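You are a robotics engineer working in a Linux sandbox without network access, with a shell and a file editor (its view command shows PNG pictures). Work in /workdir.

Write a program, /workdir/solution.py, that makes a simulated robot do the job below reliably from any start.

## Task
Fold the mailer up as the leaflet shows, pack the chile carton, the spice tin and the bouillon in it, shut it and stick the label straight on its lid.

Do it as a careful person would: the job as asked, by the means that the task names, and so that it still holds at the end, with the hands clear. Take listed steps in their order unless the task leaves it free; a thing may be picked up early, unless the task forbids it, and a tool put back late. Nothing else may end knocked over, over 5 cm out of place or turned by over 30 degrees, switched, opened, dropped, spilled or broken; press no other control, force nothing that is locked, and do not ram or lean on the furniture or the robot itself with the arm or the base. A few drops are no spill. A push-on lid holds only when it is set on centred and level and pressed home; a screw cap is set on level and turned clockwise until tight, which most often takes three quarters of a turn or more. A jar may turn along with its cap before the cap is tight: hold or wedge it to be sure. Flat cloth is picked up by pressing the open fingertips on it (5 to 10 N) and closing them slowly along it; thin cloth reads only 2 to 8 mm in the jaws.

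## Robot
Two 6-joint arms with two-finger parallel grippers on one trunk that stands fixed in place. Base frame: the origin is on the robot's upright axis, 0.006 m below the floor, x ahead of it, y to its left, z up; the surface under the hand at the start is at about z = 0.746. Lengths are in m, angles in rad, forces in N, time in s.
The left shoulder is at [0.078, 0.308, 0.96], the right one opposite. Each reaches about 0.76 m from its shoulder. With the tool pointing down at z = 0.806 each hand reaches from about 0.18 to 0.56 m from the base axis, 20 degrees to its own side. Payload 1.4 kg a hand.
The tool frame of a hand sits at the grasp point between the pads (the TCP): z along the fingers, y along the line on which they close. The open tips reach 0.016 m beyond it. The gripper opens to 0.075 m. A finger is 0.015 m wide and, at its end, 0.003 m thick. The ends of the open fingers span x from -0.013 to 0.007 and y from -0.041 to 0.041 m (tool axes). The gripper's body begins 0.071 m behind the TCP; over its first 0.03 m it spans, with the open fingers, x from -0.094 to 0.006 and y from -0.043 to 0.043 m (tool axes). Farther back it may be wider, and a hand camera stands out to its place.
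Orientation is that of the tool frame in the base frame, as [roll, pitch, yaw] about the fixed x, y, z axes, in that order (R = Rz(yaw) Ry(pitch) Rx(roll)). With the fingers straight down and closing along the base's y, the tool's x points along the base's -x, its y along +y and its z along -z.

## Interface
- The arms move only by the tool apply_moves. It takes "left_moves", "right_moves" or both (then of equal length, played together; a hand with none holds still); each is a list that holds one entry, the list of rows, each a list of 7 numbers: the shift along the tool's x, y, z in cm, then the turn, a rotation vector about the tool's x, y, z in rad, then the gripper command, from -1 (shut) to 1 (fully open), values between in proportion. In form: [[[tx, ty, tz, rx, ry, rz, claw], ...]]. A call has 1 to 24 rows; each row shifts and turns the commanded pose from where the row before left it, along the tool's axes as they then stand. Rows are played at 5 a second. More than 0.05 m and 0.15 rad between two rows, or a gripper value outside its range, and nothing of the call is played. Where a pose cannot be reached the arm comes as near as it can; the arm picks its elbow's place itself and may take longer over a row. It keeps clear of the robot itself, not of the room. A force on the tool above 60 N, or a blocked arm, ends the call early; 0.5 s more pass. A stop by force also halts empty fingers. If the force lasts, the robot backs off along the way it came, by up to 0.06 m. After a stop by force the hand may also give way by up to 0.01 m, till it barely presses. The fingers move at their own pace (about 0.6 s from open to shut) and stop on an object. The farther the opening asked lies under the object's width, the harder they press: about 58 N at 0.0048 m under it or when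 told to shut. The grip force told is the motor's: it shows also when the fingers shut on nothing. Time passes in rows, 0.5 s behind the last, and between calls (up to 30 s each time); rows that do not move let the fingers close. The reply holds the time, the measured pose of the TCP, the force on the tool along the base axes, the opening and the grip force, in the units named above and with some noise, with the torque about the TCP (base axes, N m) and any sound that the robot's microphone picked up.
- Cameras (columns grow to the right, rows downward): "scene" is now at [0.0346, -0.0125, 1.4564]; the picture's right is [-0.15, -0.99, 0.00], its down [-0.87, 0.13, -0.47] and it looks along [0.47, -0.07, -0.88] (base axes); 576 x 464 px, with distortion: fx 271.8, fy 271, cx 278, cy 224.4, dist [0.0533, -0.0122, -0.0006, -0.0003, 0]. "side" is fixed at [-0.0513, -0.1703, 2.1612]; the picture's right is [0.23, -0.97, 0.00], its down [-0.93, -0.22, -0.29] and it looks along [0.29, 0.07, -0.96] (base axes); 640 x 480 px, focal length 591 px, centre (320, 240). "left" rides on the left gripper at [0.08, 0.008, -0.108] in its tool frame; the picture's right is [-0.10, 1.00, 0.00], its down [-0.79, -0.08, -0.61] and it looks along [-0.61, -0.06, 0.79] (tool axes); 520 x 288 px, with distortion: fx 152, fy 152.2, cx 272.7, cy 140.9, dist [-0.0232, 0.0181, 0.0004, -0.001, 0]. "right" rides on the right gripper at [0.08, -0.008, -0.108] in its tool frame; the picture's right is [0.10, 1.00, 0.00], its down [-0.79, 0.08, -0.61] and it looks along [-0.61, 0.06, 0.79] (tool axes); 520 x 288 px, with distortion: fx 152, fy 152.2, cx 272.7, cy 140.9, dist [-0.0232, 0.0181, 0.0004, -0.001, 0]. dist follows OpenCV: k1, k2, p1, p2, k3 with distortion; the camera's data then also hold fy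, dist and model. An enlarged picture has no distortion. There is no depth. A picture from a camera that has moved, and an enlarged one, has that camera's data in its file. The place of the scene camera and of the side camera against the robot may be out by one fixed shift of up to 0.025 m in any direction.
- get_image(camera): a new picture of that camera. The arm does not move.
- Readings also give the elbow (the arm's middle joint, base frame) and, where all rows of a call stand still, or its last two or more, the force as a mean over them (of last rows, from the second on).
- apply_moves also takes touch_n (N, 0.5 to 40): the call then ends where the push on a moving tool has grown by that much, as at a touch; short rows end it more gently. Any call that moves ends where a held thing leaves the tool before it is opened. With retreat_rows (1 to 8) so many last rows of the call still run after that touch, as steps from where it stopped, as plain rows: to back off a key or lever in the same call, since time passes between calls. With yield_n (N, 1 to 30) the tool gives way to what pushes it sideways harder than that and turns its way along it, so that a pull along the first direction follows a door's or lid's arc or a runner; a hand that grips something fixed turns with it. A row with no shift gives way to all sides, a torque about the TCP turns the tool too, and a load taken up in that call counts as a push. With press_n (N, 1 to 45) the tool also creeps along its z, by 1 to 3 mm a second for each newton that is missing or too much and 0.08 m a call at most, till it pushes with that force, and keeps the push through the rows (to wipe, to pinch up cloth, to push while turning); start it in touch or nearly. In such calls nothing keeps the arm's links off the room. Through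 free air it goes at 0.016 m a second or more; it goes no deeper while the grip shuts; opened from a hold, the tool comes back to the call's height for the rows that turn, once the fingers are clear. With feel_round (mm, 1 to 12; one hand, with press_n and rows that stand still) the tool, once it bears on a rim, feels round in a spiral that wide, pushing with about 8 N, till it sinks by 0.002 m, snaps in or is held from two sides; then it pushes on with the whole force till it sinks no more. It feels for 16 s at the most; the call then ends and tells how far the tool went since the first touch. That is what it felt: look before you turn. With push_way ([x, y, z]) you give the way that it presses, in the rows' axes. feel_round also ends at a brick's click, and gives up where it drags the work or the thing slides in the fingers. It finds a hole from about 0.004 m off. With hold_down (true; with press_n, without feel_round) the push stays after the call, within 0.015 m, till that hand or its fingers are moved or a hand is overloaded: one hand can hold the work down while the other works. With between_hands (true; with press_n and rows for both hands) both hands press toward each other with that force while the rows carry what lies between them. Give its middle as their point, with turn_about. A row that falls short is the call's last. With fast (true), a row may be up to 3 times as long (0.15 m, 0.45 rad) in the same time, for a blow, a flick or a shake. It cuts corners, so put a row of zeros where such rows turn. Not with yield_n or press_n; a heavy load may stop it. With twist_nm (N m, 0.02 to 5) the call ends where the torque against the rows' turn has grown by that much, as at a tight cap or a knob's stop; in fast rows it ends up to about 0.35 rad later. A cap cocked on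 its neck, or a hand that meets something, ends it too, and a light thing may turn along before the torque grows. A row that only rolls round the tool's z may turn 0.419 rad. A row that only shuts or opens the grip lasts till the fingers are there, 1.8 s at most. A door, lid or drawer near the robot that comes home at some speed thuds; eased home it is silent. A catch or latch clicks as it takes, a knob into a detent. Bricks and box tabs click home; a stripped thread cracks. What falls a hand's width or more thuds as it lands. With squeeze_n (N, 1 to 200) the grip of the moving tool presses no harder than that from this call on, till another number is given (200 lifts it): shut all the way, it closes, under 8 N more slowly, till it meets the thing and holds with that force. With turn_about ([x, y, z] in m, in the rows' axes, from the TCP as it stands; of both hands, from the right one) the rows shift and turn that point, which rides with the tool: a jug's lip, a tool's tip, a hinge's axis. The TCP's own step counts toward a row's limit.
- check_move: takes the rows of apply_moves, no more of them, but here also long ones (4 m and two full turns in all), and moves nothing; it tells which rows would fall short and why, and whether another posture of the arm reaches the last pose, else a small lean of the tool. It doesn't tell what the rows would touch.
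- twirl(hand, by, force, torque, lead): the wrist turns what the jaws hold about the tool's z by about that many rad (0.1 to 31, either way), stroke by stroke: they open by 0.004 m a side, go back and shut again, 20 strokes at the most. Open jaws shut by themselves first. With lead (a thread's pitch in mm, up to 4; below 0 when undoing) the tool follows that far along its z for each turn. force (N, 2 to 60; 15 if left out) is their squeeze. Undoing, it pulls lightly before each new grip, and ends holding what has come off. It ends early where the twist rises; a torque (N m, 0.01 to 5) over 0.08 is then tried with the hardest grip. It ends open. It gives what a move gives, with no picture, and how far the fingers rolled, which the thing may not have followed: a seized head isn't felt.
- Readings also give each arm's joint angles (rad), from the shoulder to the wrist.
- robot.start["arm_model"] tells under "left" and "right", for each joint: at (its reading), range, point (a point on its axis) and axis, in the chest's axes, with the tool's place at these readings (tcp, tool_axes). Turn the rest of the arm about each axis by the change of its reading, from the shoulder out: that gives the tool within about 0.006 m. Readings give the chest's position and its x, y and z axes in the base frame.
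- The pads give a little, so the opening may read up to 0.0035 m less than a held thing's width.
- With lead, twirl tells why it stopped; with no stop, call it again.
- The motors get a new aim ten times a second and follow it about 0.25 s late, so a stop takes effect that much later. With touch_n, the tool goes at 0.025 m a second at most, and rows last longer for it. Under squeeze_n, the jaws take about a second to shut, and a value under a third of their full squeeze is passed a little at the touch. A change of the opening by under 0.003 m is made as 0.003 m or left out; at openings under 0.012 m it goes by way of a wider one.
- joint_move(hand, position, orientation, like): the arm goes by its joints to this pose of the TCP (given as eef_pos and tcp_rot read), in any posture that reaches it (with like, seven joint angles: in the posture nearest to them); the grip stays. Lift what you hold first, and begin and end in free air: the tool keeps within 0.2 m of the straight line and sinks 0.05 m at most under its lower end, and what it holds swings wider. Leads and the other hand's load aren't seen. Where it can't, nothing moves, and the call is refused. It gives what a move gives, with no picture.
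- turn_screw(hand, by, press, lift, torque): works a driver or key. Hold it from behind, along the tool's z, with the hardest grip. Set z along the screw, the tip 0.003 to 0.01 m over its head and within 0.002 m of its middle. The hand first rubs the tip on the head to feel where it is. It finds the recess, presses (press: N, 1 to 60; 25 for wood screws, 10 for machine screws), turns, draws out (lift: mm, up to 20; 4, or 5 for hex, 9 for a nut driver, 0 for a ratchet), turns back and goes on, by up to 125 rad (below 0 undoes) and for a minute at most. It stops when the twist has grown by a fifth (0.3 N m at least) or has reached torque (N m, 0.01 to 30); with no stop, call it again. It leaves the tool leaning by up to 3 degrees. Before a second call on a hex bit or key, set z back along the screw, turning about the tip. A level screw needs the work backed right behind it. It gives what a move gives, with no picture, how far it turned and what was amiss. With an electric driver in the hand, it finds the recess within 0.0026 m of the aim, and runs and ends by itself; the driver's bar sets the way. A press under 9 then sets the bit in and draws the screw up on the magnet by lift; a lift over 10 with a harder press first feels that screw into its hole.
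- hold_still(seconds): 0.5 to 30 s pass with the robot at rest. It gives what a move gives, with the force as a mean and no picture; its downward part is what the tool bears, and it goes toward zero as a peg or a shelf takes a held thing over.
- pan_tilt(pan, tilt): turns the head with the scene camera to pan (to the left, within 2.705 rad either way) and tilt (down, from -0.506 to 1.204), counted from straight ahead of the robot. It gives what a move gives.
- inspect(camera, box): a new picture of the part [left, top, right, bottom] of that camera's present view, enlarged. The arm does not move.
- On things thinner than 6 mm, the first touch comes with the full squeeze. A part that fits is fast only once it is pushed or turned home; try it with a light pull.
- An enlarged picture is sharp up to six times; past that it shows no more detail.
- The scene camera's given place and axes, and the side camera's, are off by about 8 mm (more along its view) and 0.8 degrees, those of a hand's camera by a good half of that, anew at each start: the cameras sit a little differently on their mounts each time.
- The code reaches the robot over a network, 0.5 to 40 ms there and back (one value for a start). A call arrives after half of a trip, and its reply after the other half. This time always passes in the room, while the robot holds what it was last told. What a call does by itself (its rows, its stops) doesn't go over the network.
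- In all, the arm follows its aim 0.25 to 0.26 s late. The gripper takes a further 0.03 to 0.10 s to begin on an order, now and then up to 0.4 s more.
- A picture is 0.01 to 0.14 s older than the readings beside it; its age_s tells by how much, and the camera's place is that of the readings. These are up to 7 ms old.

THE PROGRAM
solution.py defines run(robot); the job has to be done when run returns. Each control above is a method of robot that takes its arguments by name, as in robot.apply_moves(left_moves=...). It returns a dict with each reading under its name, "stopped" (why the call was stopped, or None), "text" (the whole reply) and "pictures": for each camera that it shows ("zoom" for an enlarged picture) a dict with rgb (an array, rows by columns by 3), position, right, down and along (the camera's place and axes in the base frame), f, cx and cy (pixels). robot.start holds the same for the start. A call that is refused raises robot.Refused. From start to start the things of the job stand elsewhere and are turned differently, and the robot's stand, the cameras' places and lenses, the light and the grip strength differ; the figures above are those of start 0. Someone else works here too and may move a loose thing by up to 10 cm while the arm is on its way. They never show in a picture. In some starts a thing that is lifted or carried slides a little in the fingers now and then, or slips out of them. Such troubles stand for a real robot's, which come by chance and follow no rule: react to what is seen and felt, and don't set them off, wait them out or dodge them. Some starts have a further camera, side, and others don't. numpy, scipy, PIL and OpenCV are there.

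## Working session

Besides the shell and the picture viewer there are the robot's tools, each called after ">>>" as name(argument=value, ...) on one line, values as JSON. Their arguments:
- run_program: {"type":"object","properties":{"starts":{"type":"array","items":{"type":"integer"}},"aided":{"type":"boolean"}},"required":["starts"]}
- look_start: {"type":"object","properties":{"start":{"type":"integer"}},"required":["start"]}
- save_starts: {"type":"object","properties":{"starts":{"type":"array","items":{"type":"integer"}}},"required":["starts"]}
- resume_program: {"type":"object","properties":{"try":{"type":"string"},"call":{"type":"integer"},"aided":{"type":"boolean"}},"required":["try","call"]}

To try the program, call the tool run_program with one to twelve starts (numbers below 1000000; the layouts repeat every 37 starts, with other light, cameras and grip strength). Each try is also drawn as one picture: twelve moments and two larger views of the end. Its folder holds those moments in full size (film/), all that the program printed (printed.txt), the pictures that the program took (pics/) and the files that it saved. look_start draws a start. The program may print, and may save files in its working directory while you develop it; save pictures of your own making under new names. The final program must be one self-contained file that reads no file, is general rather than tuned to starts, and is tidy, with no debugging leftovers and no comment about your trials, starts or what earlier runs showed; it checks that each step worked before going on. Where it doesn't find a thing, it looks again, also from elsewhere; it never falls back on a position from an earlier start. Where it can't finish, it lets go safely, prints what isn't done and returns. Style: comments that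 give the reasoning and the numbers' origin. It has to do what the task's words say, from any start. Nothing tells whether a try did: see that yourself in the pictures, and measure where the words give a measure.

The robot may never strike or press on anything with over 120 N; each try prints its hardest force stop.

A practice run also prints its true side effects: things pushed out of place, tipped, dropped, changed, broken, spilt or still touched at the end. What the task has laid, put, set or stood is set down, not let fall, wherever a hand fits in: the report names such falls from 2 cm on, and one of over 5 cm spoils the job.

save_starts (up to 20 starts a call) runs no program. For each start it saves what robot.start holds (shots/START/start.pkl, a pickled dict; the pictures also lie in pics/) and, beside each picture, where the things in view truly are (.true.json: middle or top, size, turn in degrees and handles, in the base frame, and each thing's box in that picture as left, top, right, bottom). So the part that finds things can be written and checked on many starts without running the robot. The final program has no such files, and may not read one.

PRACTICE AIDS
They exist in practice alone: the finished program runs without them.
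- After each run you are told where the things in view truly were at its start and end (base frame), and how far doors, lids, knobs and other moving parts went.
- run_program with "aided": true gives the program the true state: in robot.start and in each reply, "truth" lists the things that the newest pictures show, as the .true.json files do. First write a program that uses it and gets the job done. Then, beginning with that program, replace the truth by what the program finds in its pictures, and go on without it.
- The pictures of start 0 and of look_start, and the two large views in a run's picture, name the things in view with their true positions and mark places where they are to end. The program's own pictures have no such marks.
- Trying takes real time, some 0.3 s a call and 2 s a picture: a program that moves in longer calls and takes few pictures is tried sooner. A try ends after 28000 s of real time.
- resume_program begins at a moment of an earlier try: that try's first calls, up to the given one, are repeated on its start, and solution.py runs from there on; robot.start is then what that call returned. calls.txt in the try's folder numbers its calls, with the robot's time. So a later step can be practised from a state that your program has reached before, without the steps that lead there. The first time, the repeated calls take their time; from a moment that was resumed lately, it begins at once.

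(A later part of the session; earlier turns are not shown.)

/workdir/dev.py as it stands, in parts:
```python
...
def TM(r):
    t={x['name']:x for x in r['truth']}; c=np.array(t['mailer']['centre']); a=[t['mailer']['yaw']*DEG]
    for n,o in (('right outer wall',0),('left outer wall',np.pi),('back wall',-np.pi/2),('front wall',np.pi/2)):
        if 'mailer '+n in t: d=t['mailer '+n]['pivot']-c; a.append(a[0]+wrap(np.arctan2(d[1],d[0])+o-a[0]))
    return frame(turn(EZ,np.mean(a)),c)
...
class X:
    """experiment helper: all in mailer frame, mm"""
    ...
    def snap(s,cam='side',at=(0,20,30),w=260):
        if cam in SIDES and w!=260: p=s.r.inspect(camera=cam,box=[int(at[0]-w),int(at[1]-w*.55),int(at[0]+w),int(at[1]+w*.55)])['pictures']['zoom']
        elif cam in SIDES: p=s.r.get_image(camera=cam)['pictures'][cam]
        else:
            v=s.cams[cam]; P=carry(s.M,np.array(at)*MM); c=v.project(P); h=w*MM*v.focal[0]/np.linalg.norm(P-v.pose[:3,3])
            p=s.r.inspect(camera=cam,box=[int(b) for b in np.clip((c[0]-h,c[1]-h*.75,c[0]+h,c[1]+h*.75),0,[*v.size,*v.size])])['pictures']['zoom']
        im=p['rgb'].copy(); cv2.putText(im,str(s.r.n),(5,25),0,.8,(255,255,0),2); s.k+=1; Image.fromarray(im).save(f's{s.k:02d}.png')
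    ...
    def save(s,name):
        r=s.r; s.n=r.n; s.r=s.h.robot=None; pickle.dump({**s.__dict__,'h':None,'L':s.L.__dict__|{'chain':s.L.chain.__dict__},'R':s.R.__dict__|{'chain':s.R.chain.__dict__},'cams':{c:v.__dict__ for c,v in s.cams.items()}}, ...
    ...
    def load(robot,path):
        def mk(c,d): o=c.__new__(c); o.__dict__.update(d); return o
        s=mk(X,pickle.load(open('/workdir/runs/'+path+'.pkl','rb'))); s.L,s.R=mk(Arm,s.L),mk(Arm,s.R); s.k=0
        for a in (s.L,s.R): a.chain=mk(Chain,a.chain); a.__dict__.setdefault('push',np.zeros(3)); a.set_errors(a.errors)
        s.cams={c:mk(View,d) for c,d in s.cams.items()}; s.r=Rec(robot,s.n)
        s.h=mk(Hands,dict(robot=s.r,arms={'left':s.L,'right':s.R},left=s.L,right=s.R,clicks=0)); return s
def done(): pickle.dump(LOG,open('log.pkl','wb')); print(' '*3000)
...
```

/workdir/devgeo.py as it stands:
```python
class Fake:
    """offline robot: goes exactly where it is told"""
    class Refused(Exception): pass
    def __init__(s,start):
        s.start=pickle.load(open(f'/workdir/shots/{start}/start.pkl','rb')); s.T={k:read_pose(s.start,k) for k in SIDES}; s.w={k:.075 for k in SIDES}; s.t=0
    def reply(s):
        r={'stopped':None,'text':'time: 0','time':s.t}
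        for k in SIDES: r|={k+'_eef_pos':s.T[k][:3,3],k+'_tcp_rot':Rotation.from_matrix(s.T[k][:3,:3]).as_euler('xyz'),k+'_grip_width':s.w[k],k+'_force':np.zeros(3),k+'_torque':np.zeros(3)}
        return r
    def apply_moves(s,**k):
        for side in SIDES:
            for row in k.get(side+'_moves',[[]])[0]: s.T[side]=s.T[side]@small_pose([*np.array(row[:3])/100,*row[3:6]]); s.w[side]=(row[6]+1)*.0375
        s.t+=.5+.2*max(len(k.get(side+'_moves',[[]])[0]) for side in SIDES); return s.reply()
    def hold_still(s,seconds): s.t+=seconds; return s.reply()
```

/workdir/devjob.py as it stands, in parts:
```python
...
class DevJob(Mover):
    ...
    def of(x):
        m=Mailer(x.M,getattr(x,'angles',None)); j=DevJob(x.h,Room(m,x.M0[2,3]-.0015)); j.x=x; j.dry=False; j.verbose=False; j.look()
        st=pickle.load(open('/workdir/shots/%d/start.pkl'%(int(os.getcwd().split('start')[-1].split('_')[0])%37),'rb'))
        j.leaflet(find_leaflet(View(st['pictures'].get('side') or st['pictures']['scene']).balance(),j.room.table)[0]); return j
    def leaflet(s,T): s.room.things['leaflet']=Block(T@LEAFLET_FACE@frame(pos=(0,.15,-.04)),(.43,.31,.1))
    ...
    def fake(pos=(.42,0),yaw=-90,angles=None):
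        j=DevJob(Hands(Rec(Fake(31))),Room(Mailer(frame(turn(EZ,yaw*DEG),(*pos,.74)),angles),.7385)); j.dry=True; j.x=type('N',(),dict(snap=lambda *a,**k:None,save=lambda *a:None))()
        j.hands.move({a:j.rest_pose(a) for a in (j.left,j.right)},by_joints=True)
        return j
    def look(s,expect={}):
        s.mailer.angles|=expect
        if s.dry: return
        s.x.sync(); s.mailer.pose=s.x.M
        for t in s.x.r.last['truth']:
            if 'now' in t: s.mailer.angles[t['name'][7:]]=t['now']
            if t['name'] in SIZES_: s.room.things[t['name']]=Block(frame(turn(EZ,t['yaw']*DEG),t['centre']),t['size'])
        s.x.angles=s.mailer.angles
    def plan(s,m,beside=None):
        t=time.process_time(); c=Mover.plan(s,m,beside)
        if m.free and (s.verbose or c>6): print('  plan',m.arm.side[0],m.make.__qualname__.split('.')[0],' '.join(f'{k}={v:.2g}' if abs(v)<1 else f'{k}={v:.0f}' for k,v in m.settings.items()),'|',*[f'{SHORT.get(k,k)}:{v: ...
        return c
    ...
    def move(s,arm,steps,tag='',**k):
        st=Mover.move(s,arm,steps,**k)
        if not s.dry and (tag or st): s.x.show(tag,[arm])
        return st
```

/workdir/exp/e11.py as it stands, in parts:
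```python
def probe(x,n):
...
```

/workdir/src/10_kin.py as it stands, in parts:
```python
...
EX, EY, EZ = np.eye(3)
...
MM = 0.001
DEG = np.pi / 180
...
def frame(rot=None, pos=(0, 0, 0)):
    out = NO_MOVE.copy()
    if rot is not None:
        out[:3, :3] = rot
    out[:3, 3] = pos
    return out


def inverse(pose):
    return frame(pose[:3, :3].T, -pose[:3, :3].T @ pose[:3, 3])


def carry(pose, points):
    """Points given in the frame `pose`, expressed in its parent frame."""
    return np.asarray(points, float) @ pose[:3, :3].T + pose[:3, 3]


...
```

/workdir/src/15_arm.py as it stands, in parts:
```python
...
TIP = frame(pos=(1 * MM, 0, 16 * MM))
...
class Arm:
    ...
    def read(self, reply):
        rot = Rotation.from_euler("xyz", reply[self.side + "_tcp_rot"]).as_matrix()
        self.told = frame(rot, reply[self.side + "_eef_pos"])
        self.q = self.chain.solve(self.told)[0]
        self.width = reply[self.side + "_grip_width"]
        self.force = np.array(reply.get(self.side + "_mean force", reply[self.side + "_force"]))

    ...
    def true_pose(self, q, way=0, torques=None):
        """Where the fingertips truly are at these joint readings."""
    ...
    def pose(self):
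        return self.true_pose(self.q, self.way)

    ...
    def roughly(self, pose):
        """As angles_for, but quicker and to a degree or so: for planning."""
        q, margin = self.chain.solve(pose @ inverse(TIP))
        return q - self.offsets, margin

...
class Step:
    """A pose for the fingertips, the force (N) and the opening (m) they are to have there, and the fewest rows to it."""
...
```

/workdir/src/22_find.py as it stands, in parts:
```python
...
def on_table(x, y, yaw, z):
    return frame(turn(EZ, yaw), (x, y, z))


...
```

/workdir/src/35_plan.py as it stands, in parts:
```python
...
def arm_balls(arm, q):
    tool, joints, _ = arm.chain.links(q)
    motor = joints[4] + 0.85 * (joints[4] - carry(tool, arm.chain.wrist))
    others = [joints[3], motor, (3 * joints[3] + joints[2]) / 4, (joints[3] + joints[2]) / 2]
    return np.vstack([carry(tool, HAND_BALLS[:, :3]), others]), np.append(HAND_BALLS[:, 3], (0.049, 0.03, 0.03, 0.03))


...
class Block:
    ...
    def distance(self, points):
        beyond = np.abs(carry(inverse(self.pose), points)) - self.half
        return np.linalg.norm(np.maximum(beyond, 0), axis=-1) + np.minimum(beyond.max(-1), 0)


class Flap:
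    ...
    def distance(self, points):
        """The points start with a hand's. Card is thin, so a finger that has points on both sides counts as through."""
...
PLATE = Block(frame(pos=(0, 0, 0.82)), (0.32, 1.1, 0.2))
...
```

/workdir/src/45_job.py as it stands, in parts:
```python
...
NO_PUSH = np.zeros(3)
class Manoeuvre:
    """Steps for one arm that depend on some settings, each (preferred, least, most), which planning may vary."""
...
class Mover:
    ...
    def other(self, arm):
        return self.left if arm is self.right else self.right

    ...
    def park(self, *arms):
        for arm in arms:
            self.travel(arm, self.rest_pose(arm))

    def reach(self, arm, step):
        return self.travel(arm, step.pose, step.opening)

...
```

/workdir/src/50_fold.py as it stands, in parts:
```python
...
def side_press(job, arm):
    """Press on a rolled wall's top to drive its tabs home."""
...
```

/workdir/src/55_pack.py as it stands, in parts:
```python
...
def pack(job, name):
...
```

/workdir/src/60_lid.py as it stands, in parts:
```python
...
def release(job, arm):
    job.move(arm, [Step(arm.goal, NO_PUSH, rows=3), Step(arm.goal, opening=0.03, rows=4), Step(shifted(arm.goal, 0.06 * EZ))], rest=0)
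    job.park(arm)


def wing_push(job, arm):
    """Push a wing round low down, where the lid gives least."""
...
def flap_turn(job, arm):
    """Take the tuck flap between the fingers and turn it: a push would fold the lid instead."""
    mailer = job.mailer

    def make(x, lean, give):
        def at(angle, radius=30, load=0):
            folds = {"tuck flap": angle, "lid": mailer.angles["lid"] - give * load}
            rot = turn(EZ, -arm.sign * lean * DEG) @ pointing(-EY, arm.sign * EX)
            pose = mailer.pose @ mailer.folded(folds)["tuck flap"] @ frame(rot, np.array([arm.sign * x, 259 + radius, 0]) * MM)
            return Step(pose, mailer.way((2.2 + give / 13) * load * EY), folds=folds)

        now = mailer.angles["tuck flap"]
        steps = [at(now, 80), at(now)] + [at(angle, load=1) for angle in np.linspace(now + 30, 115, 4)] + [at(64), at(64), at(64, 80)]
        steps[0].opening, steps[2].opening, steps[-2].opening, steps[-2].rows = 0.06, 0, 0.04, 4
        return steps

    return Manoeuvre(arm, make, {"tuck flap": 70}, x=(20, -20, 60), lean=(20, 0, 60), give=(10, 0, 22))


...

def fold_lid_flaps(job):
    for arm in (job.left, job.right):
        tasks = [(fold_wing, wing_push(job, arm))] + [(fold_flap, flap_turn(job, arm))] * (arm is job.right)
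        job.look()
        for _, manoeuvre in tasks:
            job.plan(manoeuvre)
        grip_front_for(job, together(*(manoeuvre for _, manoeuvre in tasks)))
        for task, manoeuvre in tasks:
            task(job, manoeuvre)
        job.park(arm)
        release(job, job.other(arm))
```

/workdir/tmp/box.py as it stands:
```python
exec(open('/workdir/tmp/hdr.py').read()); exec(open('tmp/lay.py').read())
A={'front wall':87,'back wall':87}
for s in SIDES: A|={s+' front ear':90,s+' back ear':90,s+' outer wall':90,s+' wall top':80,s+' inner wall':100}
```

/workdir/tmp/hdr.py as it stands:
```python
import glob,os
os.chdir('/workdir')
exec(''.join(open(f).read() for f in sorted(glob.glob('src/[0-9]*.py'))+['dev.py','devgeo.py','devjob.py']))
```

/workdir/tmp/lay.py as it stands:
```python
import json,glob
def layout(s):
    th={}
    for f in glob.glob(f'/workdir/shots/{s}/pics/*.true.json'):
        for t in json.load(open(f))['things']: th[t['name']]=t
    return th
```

```bash
cd /workdir && python3 - <<'E'
p='src/60_lid.py'; s=open(p).read()
s=s.replace("x=(20, -20, 60), lean=(20, 0, 60), give=(10, 0, 22))","x=(55, 0, 62), lean=(70, 30, 90), give=(10, 0, 20))")
s=s.replace("def at(angle, radius=30, load=0):","def at(angle, off=0, load=0):").replace("259 + radius, 0]) * MM)\n            return Step(pose,","291, 0]) * MM)\n            return Step(pose @ frame(pos=-off * MM * EZ),")
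s=s.replace("at(now, 80)","at(now, 55)").replace("at(64, 80)","at(64, 55)")
a=s.index("def fold_lid_flaps")
s=s[:a]+'''def in_turn(job, tasks, hold):
    """Do some tasks, each a function and its manoeuvre, with one hand while the other holds the mailer."""
    job.look()
    before, arm = dict(job.mailer.angles), tasks[0][1].arm
    steps = []
    for _, manoeuvre in tasks:
        job.plan(manoeuvre)
        steps += manoeuvre.steps()
        job.mailer.angles |= steps[-1].folds
    job.mailer.angles |= before
    hold(job, Manoeuvre(arm, lambda: steps))
    for task, manoeuvre in tasks:
        task(job, manoeuvre)
    job.park(arm)


def fold_lid_flaps(job):
    turning = min((flap_turn(job, arm) for arm in (job.right, job.left)), key=job.plan)
    for arm in (turning.arm, job.other(turning.arm)):
        in_turn(job, [(fold_flap, turning)] * (arm is turning.arm) + [(fold_wing, wing_push(job, arm))], grip_front_for)
        release(job, job.other(arm))


'''
open(p,'w').write(s)
E
python3 tmp/t.py | cut -c1-150 | grep plan; cat > tmp/t.py <<'E'
exec(open('tmp/box.py').read())
j=DevJob.fake((.388,.026),-86,A); j.leaflet(on_table(.56,-.4,-97*DEG,.74)); fold_lid_flaps(j)
E
python3 tmp/t.py | cut -c1-150
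cat > exp/f9.py <<'E'
def packs(x): print(*[f"{t['name'][0]}{np.round(carry(inverse(TM(x.r.last)),t['centre'])*1000)} {t['yaw']:.0f}/{t['tilt']}" for t in x.r.last['truth'] if t['name'] in PACKS])
def run(robot):
    x=X.load(robot,'044_start31/sides'); j=DevJob.of(x); A=j.mailer.angles; m=j.mailer; arm=j.left
    p=side_press(j,arm); j.plan(p); st=p.steps(); j.reach(arm,st[0]); j.move(arm,st[1:],'on'); j.move(arm,[Step(arm.goal,-20*EZ,rows=3)],'press',rest=8)
    j.move(arm,[Step(arm.goal,NO_PUSH,rows=3),st[0]],'off'); j.park(arm); x.snap(w=600)
    for n in PACKS: pack(j,n); x.snap(w=600); packs(x)
    x.save('packed'); x.snap(w=130)
    fold_lid_flaps(j); x.snap('scene',at=(0,20,100)); packs(x); x.save('flaps')
    done()
E
./mk exp/f9.py
```

```text
  plan l flap_turn x=35 lean=86 give=18 | reach:12 (2s)
  plan r flap_turn x=33 lean=83 give=20 | (1s)
  plan l flap_turn x=26 lean=67 give=20 | reach:53 (2s)
  plan r flap_turn x=55 lean=82 give=14 | (0s)
  plan l flap_turn x=36 lean=88 give=20 | reach:3 Lw:2 (0s)
  plan r flap_turn x=31 lean=83 give=20 | reach:18 (2s)
  plan l flap_turn x=32 lean=82 give=20 | reach:3 (1s)
  plan r flap_turn x=43 lean=82 give=14 | (0s)
  plan r flap_turn x=41 lean=82 give=20 | (1s)
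  plan l flap_turn x=35 lean=86 give=20 | reach:12 (2s)
  plan r flap_turn x=41 lean=82 give=20 | (0s)
  plan r wing_push out=55 back=0 spin=0 last_out=65 last_back=28 last_spin=44 | (1s)
  plan l grip_front_for x=25 lean=20 | (0s)
  plan r flap_turn x=41 lean=82 give=20 | (0s)
  plan r wing_push out=55 back=0 spin=0 last_out=66 last_back=26 last_spin=44 | (1s)
  plan l wing_push out=55 back=0 spin=0 last_out=66 last_back=26 last_spin=44 | (1s)
  plan r grip_front_for x=25 lean=20 | (0s)
  plan l wing_push out=55 back=0 spin=0 last_out=66 last_back=26 last_spin=44 | (1s)
```

>>> resume_program(try="044_start31", call=230, aided=true)

```text
start 31: the program ran to its end; ended at 870 s after 87 calls; force stops 0; side effects: none; picture: runs/045_start31/film.png
truly, at the start (base frame, m): mailer middle [0.431, -0.006, 0.738], turned -78.0 degrees; chile carton middle [0.421, 0.431, 0.745], turned -58.0 degrees; mailer inside top [0.435, -0.005, 0.739], turned -78.0 degrees; spice tin middle [0.374, 0.313, 0.745], turned -20.0 degrees; bouillon middle [0.228, -0.37, 0.744], turned -90.0 degrees; label middle [0.389, -0.405, 0.811], turned -94.0 degrees; mailer right front ear middle [0.362, -0.152, 0.738], turned to -0.0 degrees (shut 90.0, open 0.0); mailer right outer wall middle [0.458, -0.138, 0.738], turned to 0.0 degrees (shut 90.0, open 0.0); mailer right wall top middle [0.465, -0.172, 0.738], turned to 0.0 degrees (shut 90.0, open 0.0); mailer right inner wall middle [0.472, -0.206, 0.738], turned to 0.0 degrees (shut 90.0, open 0.0); mailer front wall middle [0.335, -0.025, 0.738], turned to 0.0 degrees (shut 90.0, open 0.0); mailer left front ear middle [0.31, 0.102, 0.738], turned to -0.0 degrees (shut 90.0, open 0.0); mailer left wall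 top middle [0.397, 0.161, 0.738], turned to 0.0 degrees (shut 90.0, open 0.0); mailer left inner wall middle [0.39, 0.194, 0.738], turned to 0.0 degrees (shut 90.0, open 0.0); mailer left outer wall middle [0.404, 0.126, 0.738], turned to 0.0 degrees (shut 90.0, open 0.0); mailer right back ear middle [0.552, -0.114, 0.738], turned to 0.0 degrees (shut 90.0, open 0.0)
truly, at the end (base frame, m): mailer middle [0.386, 0.027, 0.738], turned -87.0 degrees; chile carton middle [0.401, 0.083, 0.748], turned -177.0 degrees; mailer inside top [0.39, 0.027, 0.739], turned -87.0 degrees; spice tin middle [0.374, 0.023, 0.748], turned 1.0 degrees; bouillon middle [0.228, -0.37, 0.744], turned -90.0 degrees; label middle [0.389, -0.405, 0.811], turned -94.0 degrees; label feeder middle [0.422, -0.408, 0.774], turned -94.0 degrees; mailer left lid wing middle [0.43, 0.116, 0.868], turned to 102.6 degrees (shut 90.0, open 0.0); mailer left wall top middle [0.381, 0.127, 0.801], turned to 89.6 degrees (shut 90.0, open 0.0); mailer left front ear middle [0.344, 0.125, 0.769], turned to 89.6 degrees (shut 90.0, open 0.0); mailer left outer wall middle [0.381, 0.131, 0.77], turned to 89.6 degrees (shut 90.0, open 0.0); mailer left inner wall middle [0.381, 0.123, 0.77], turned to 89.8 degrees (shut 90.0, open 0.0); mailer left back ear middle [0.418, 0.129, 0.769], turned to 89.6 degrees (shut 90.0, open 0.0); mailer tuck flap middle [0.436, 0.03, 0.944], turned to 62.8 degrees (shut 90.0, open 0.0); mailer right wall top middle [0.391, -0.073, 0.802], turned to 79.4 degrees (shut 90.0, open 0.0); mailer right lid wing middle [0.439, -0.065, 0.868], turned to 83.6 degrees (shut 90.0, open 0.0)
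truly, parts that move: mailer right front ear turns from 90 (shut) to 0 (open) degrees: -0 at the start, -0 to 93.2 on the way, 89.6 at the end; mailer right outer wall turns from 90 (shut) to 0 (open) degrees: 0 at the start, 0 to 90.3 on the way, 89.6 at the end; mailer right wall top turns from 90 (shut) to 0 (open) degrees: 0 at the start, 0 to 79.5 on the way, 79.4 at the end; mailer right inner wall turns from 90 (shut) to 0 (open) degrees: 0 at the start, 0 to 110.4 on the way, 99.8 at the end; mailer front wall turns from 90 (shut) to 0 (open) degrees: 0 at the start, 0 to 89.6 on the way, 88.5 at the end; mailer left front ear turns from 90 (shut) to 0 (open) degrees: -0 at the start, -0 to 93.9 on the way, 89.6 at the end; mailer left wall top turns from 90 (shut) to 0 (open) degrees: 0 at the start, 0 to 98.5 on the way, 89.6 at the end; mailer left inner wall turns from 90 (shut) to 0 (open) degrees: 0 at the start, 0 to 110.8 on the way, 89.8 at the end
```

```bash
cd /workdir && rm -f $(ls -d runs/* | tail -1)/s0[1-4].png; TW=560 W=130 ./last 2 | grep -v 'pack_pick' | head -80
```

```text
runs/045_start31
232 on l[-98 0 66] e[-1 -2 0] F[ 0 -1 2] M[388, 26, 738]/-86/0 F89 B89 Lfe90 Lbe90 Lo90 Lt80 Li99 Lw10
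233 press l[-98 0 66] e[ 0 -4 -4] F[ 2 0 21] M[387, 26, 738]/-86/0 Lt90 Li90
234 off l[-98 0 90] e[ 1 0 -1] F[ 0 0 -2] 
238 at l[-386 78 0] e[ 1 -4 1] F[0 0 4] Rfe90 Rt79
240 up l[-386 78 100] e[ 1 -2 -3] F[ 0 0 -1] w51.3/8 
243 in l[-54 4 13] e[-2 -8 4] F[ 0 -2 4] w51.0/6 M[389, 27, 738]/-87/0 Ri100
244 open l[-54 4 13] e[-1 -5 0] F[ 0 -1 3] 
245 out l[-28 4 104] e[ 3 -1 -2] F[ 1 1 -1] 
c[-54. 18. 10.] -177/0 s[-286. -1. 7.] -20/0 b[ 388. -181. 6.] -90/0
249 at l[-273 12 1] e[ 2 -9 0] F[ 0 -4 12] 
251 up l[-273 12 101] e[ 1 -2 1] F[ 0 0 -2] w47.8/12 
253 in l[2 4 6] e[ 1 -4 -1] F[ 3 1 -1] w47.8/12 Rbe90 Ro90
254 open l[2 4 6] e[ 2 -4 -1] F[ 3 1 -1] 
255 out l[ 1 4 97] e[ 2 -4 0] F[ 0 -1 -1] 
c[-54. 18. 10.] -177/0 s[ 3. -12. 10.] 1/0 b[ 388. -181. 6.] -90/0
 !! 258 apply_moves right hand out of reach, approached as far as the arm can: row 18 (row 18: the arm would meet the robot's body
 travel r 0 out of reach
 !! 260 apply_moves right hand out of reach, approached as far as the arm can: row 1 (row 1: the arm would meet the robot's body; 
261 at r[ 390 -185 52] e[ 0 0 -1] F[1 1 1] 
263 up r[ 393 -197 100] e[-1 0 1] F[ 1 0 -1] 
265 in r[57 4 12] e[ 1 -1 -1] F[0 0 1] 
266 open r[57 4 12] e[10 -2 2] F[ 0 -2 6] 
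267 out r[ 29 4 104] e[ 1 1 -1] F[ 0 0 -2] 
c[-54. 18. 10.] -177/0 s[ 3. -12. 10.] 1/0 b[ 388. -181. 6.] -90/0
CHECKPOINT packed 269
 plan l flap_turn x=13 lean=90 give=20 | reach:8 Lw:10 (3s)
274 hold l[-25 -69 33] e[-2 -3 -3] F[ 0 0 19] w2.3/34 M[388, 27, 738]/-87/0 
276 at r[ 32 70 224] e[ 0 0 -1] F[1 0 2] 
278 flap r[ 32 109 215] e[ 1 -2 -2] F[ 1 -6 2] w2.3/30 lid-11 tuck23
279 flap r[ 32 94 209] e[ 2 1 -1] F[1 0 0] w2.3/29 tuck52
280 flap r[ 32 85 197] e[3 3 0] F[ 0 -2 3] w2.3/30 tuck82
281 flap r[ 32 82 182] e[2 3 1] F[ 1 -4 3] w2.3/29 tuck111
283 off r[ 86 34 210] e[2 1 1] F[ 0 2 -2] lid-0.1 tuck63
286 wing r[126 91 121] e[-1 -5 -2] F[0 3 0] 
287 wing r[132 49 119] e[ 1 -3 -5] F[ 2 5 -1] M[388, 26, 739]/-87/1 Rw25
288 wing r[126 36 117] e[ 1 -15 -9] F[ 2 3 -1] Rw42
289 wing r[114 29 118] e[ 1 -15 -10] F[ 3 1 -2] M[388, 27, 739]/-87/1 Rw60
290 wing r[ 98 29 122] e[ -3 -16 -11] F[ 3 2 -3] Rw84
291 wing r[ 80 37 126] e[ -2 -14 -13] F[ 1 1 -4] Rw103
292 wing r[ 65 51 127] e[ 0 -14 -14] F[ 1 -2 -1] M[388, 27, 738]/-87/0 lid-11 Rw122
293 wing r[ 55 68 124] e[ -1 -16 -16] F[ 0 -6 0] Rw142
295 off r[146 21 144] e[ 2 0 -3] F[ 0 0 -2] Rw84
302 hold r[ 56 -70 32] e[ 4 1 -2] F[ 2 -1 21] w2.3/34 M[386, 27, 738]/-87/0 lid0.4
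304 wing l[-129 85 121] e[ 0 -5 0] F[0 0 0] 
305 wing l[-131 44 118] e[ 1 -7 -4] F[-2 4 -1] M[386, 27, 739]/-87/1 Lw40
306 wing l[-123 33 117] e[ 2 -6 -3] F[-2 3 -1] Lw55
307 wing l[-110 28 119] e[ 2 -6 -2] F[-3 3 0] Lw71
308 wing l[-94 30 123] e[ 0 0 -1] F[-3 3 -2] Lw92
309 wing l[-78 38 126] e[-1 0 0] F[-1 1 -1] M[386, 27, 738]/-87/0 lid-3.7 Lw121
310 wing l[-64 52 126] e[-2 1 -3] F[-2 -1 1] lid-6.0 Lw149
311 wing l[-55 68 124] e[-5 1 -4] F[-3 -2 2] lid-7.9 Lw172
313 off l[-148 28 143] e[ 1 -3 -4] F[ 1 -1 0] Lw103
c[-55. 18. 10.] -177/0 s[ 3. -12. 10.] 1/0 b[ 389. -178. 6.] -90/0
CHECKPOINT flaps 317
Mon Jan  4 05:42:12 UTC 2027
```

View /workdir/tmp/a.png

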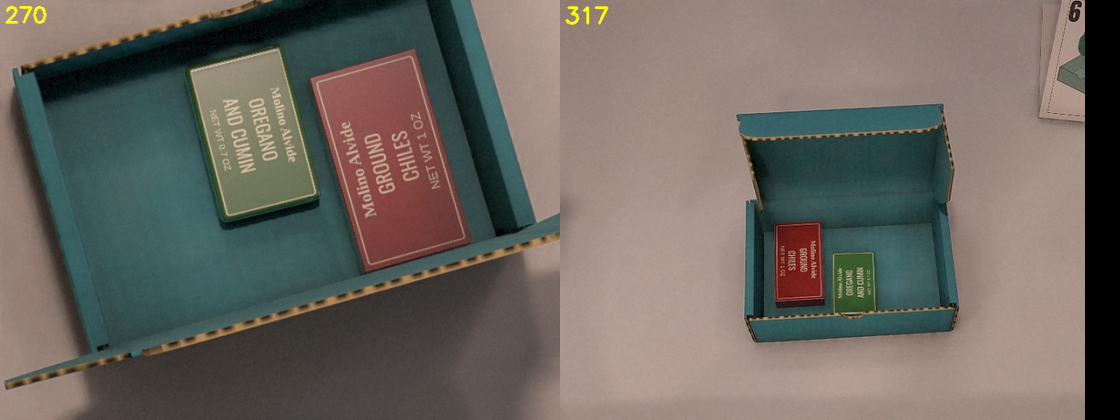

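```bash
cd /workdir && grep '!! 2[56]' runs/045_start31/printed.txt | cut -c1-330; cat > tmp/t.py <<'E'
exec(open('/workdir/tmp/hdr.py').read())
L=pickle.load(open('runs/045_start31/log.pkl','rb'))
for l in L:
    if l['n'] in(258,260): print(l['n'],l['side'],l['q'],l['aim'],'\n',l['links'][1][1:],l['links'][0][:3,3])
E
python3 tmp/t.py
```

```text
  !! 258 apply_moves right hand out of reach, approached as far as the arm can: row 18 (row 18: the arm would meet the robot's body; short by 0.006 m and 0.07 rad)
  !! 260 apply_moves right hand out of reach, approached as far as the arm can: row 1 (row 1: the arm would meet the robot's body; short by 0.014 m and 0.017 rad)
```

```bash
cd /workdir && cat > tmp/t.py <<'E'
exec(open('/workdir/tmp/hdr.py').read())
L=pickle.load(open('runs/045_start31/log.pkl','rb'))
x=X.load(Fake(31),'045_start31/packed'); R=x.R
for l in L:
    if l['n'] in(259,261):
        b,r=arm_balls(R,l['q']); print(l['n'],l['q'],np.round((PLATE.distance(b)-r)*1000)); T=R.true_pose(l['q']); print(T[:3],R.roughly(T)[0]-l['q'],(R.chain.pose(l['q'])@TIP)[:3,3],(R.chain.pose(R.roughly(T)[0])@TIP)[:3,3]); print(np.round(b[:,2]*1000))
print(R.offsets,x.L.offsets)
P=pickle.load(open('runs/020_start31/probe.pkl','rb')); print(len(P),P[0][2:4],P[0][4][:200])
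E
python3 tmp/t.py
```

```text
259 [-0.0598 -0.0535  2.6816  0.553   2.1686  1.5871] [ 54.  35.  60.  22.  56.  24.  54.  56.  41.  59.  94. 124. 139. 182.]
[[-0.0405  0.999   0.0197  0.2388]
 [ 0.8239  0.0445 -0.5649 -0.3659]
 [-0.5653 -0.0066 -0.8249  0.7961]] [ 0.0241 -0.0399  0.0002  0.0314 -0.0027  0.0188] [ 0.2252 -0.3754  0.7899] [ 0.2266 -0.3709  0.7959]
[ 804.  851.  907.  908.  875.  876.  859.  883.  936.  974. 1040.  963. 1086. 1132.]
261 [-0.0594 -0.0356  2.683   0.5375  2.1696  1.5881] [ 55.  35.  61.  23.  57.  25.  55.  56.  41.  58.  92. 124. 138. 180.]
[[-0.0422  0.999   0.0168  0.2392]
 [ 0.8234  0.0443 -0.5657 -0.366 ]
 [-0.5659 -0.0101 -0.8244  0.793 ]] [ 0.0241 -0.0399  0.0005  0.0312 -0.0027  0.0188] [ 0.2255 -0.3755  0.787 ] [ 0.2269 -0.371   0.7929]
[ 801.  848.  904.  906.  872.  873.  855.  879.  933.  971. 1037.  960. 1084. 1130.]
[ 0.0351  0.0008 -0.0001 -0.0563  0.0052 -0.0901] [-0.0327  0.0013 -0.0041  0.0652  0.0195  0.0151]
1500 (1.0, 1.0) every row is in reach
```

```bash
cd /workdir && wc -l src/*.py dev*.py
```

```text
  125 src/10_kin.py
  225 src/15_arm.py
   53 src/20_see.py
   50 src/22_find.py
  123 src/25_blank.py
   60 src/30_mailer.py
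  148 src/35_plan.py
  107 src/45_job.py
  394 src/50_fold.py
   58 src/55_pack.py
  115 src/60_lid.py
  120 dev.py
   14 devgeo.py
   35 devjob.py
 1627 total
```

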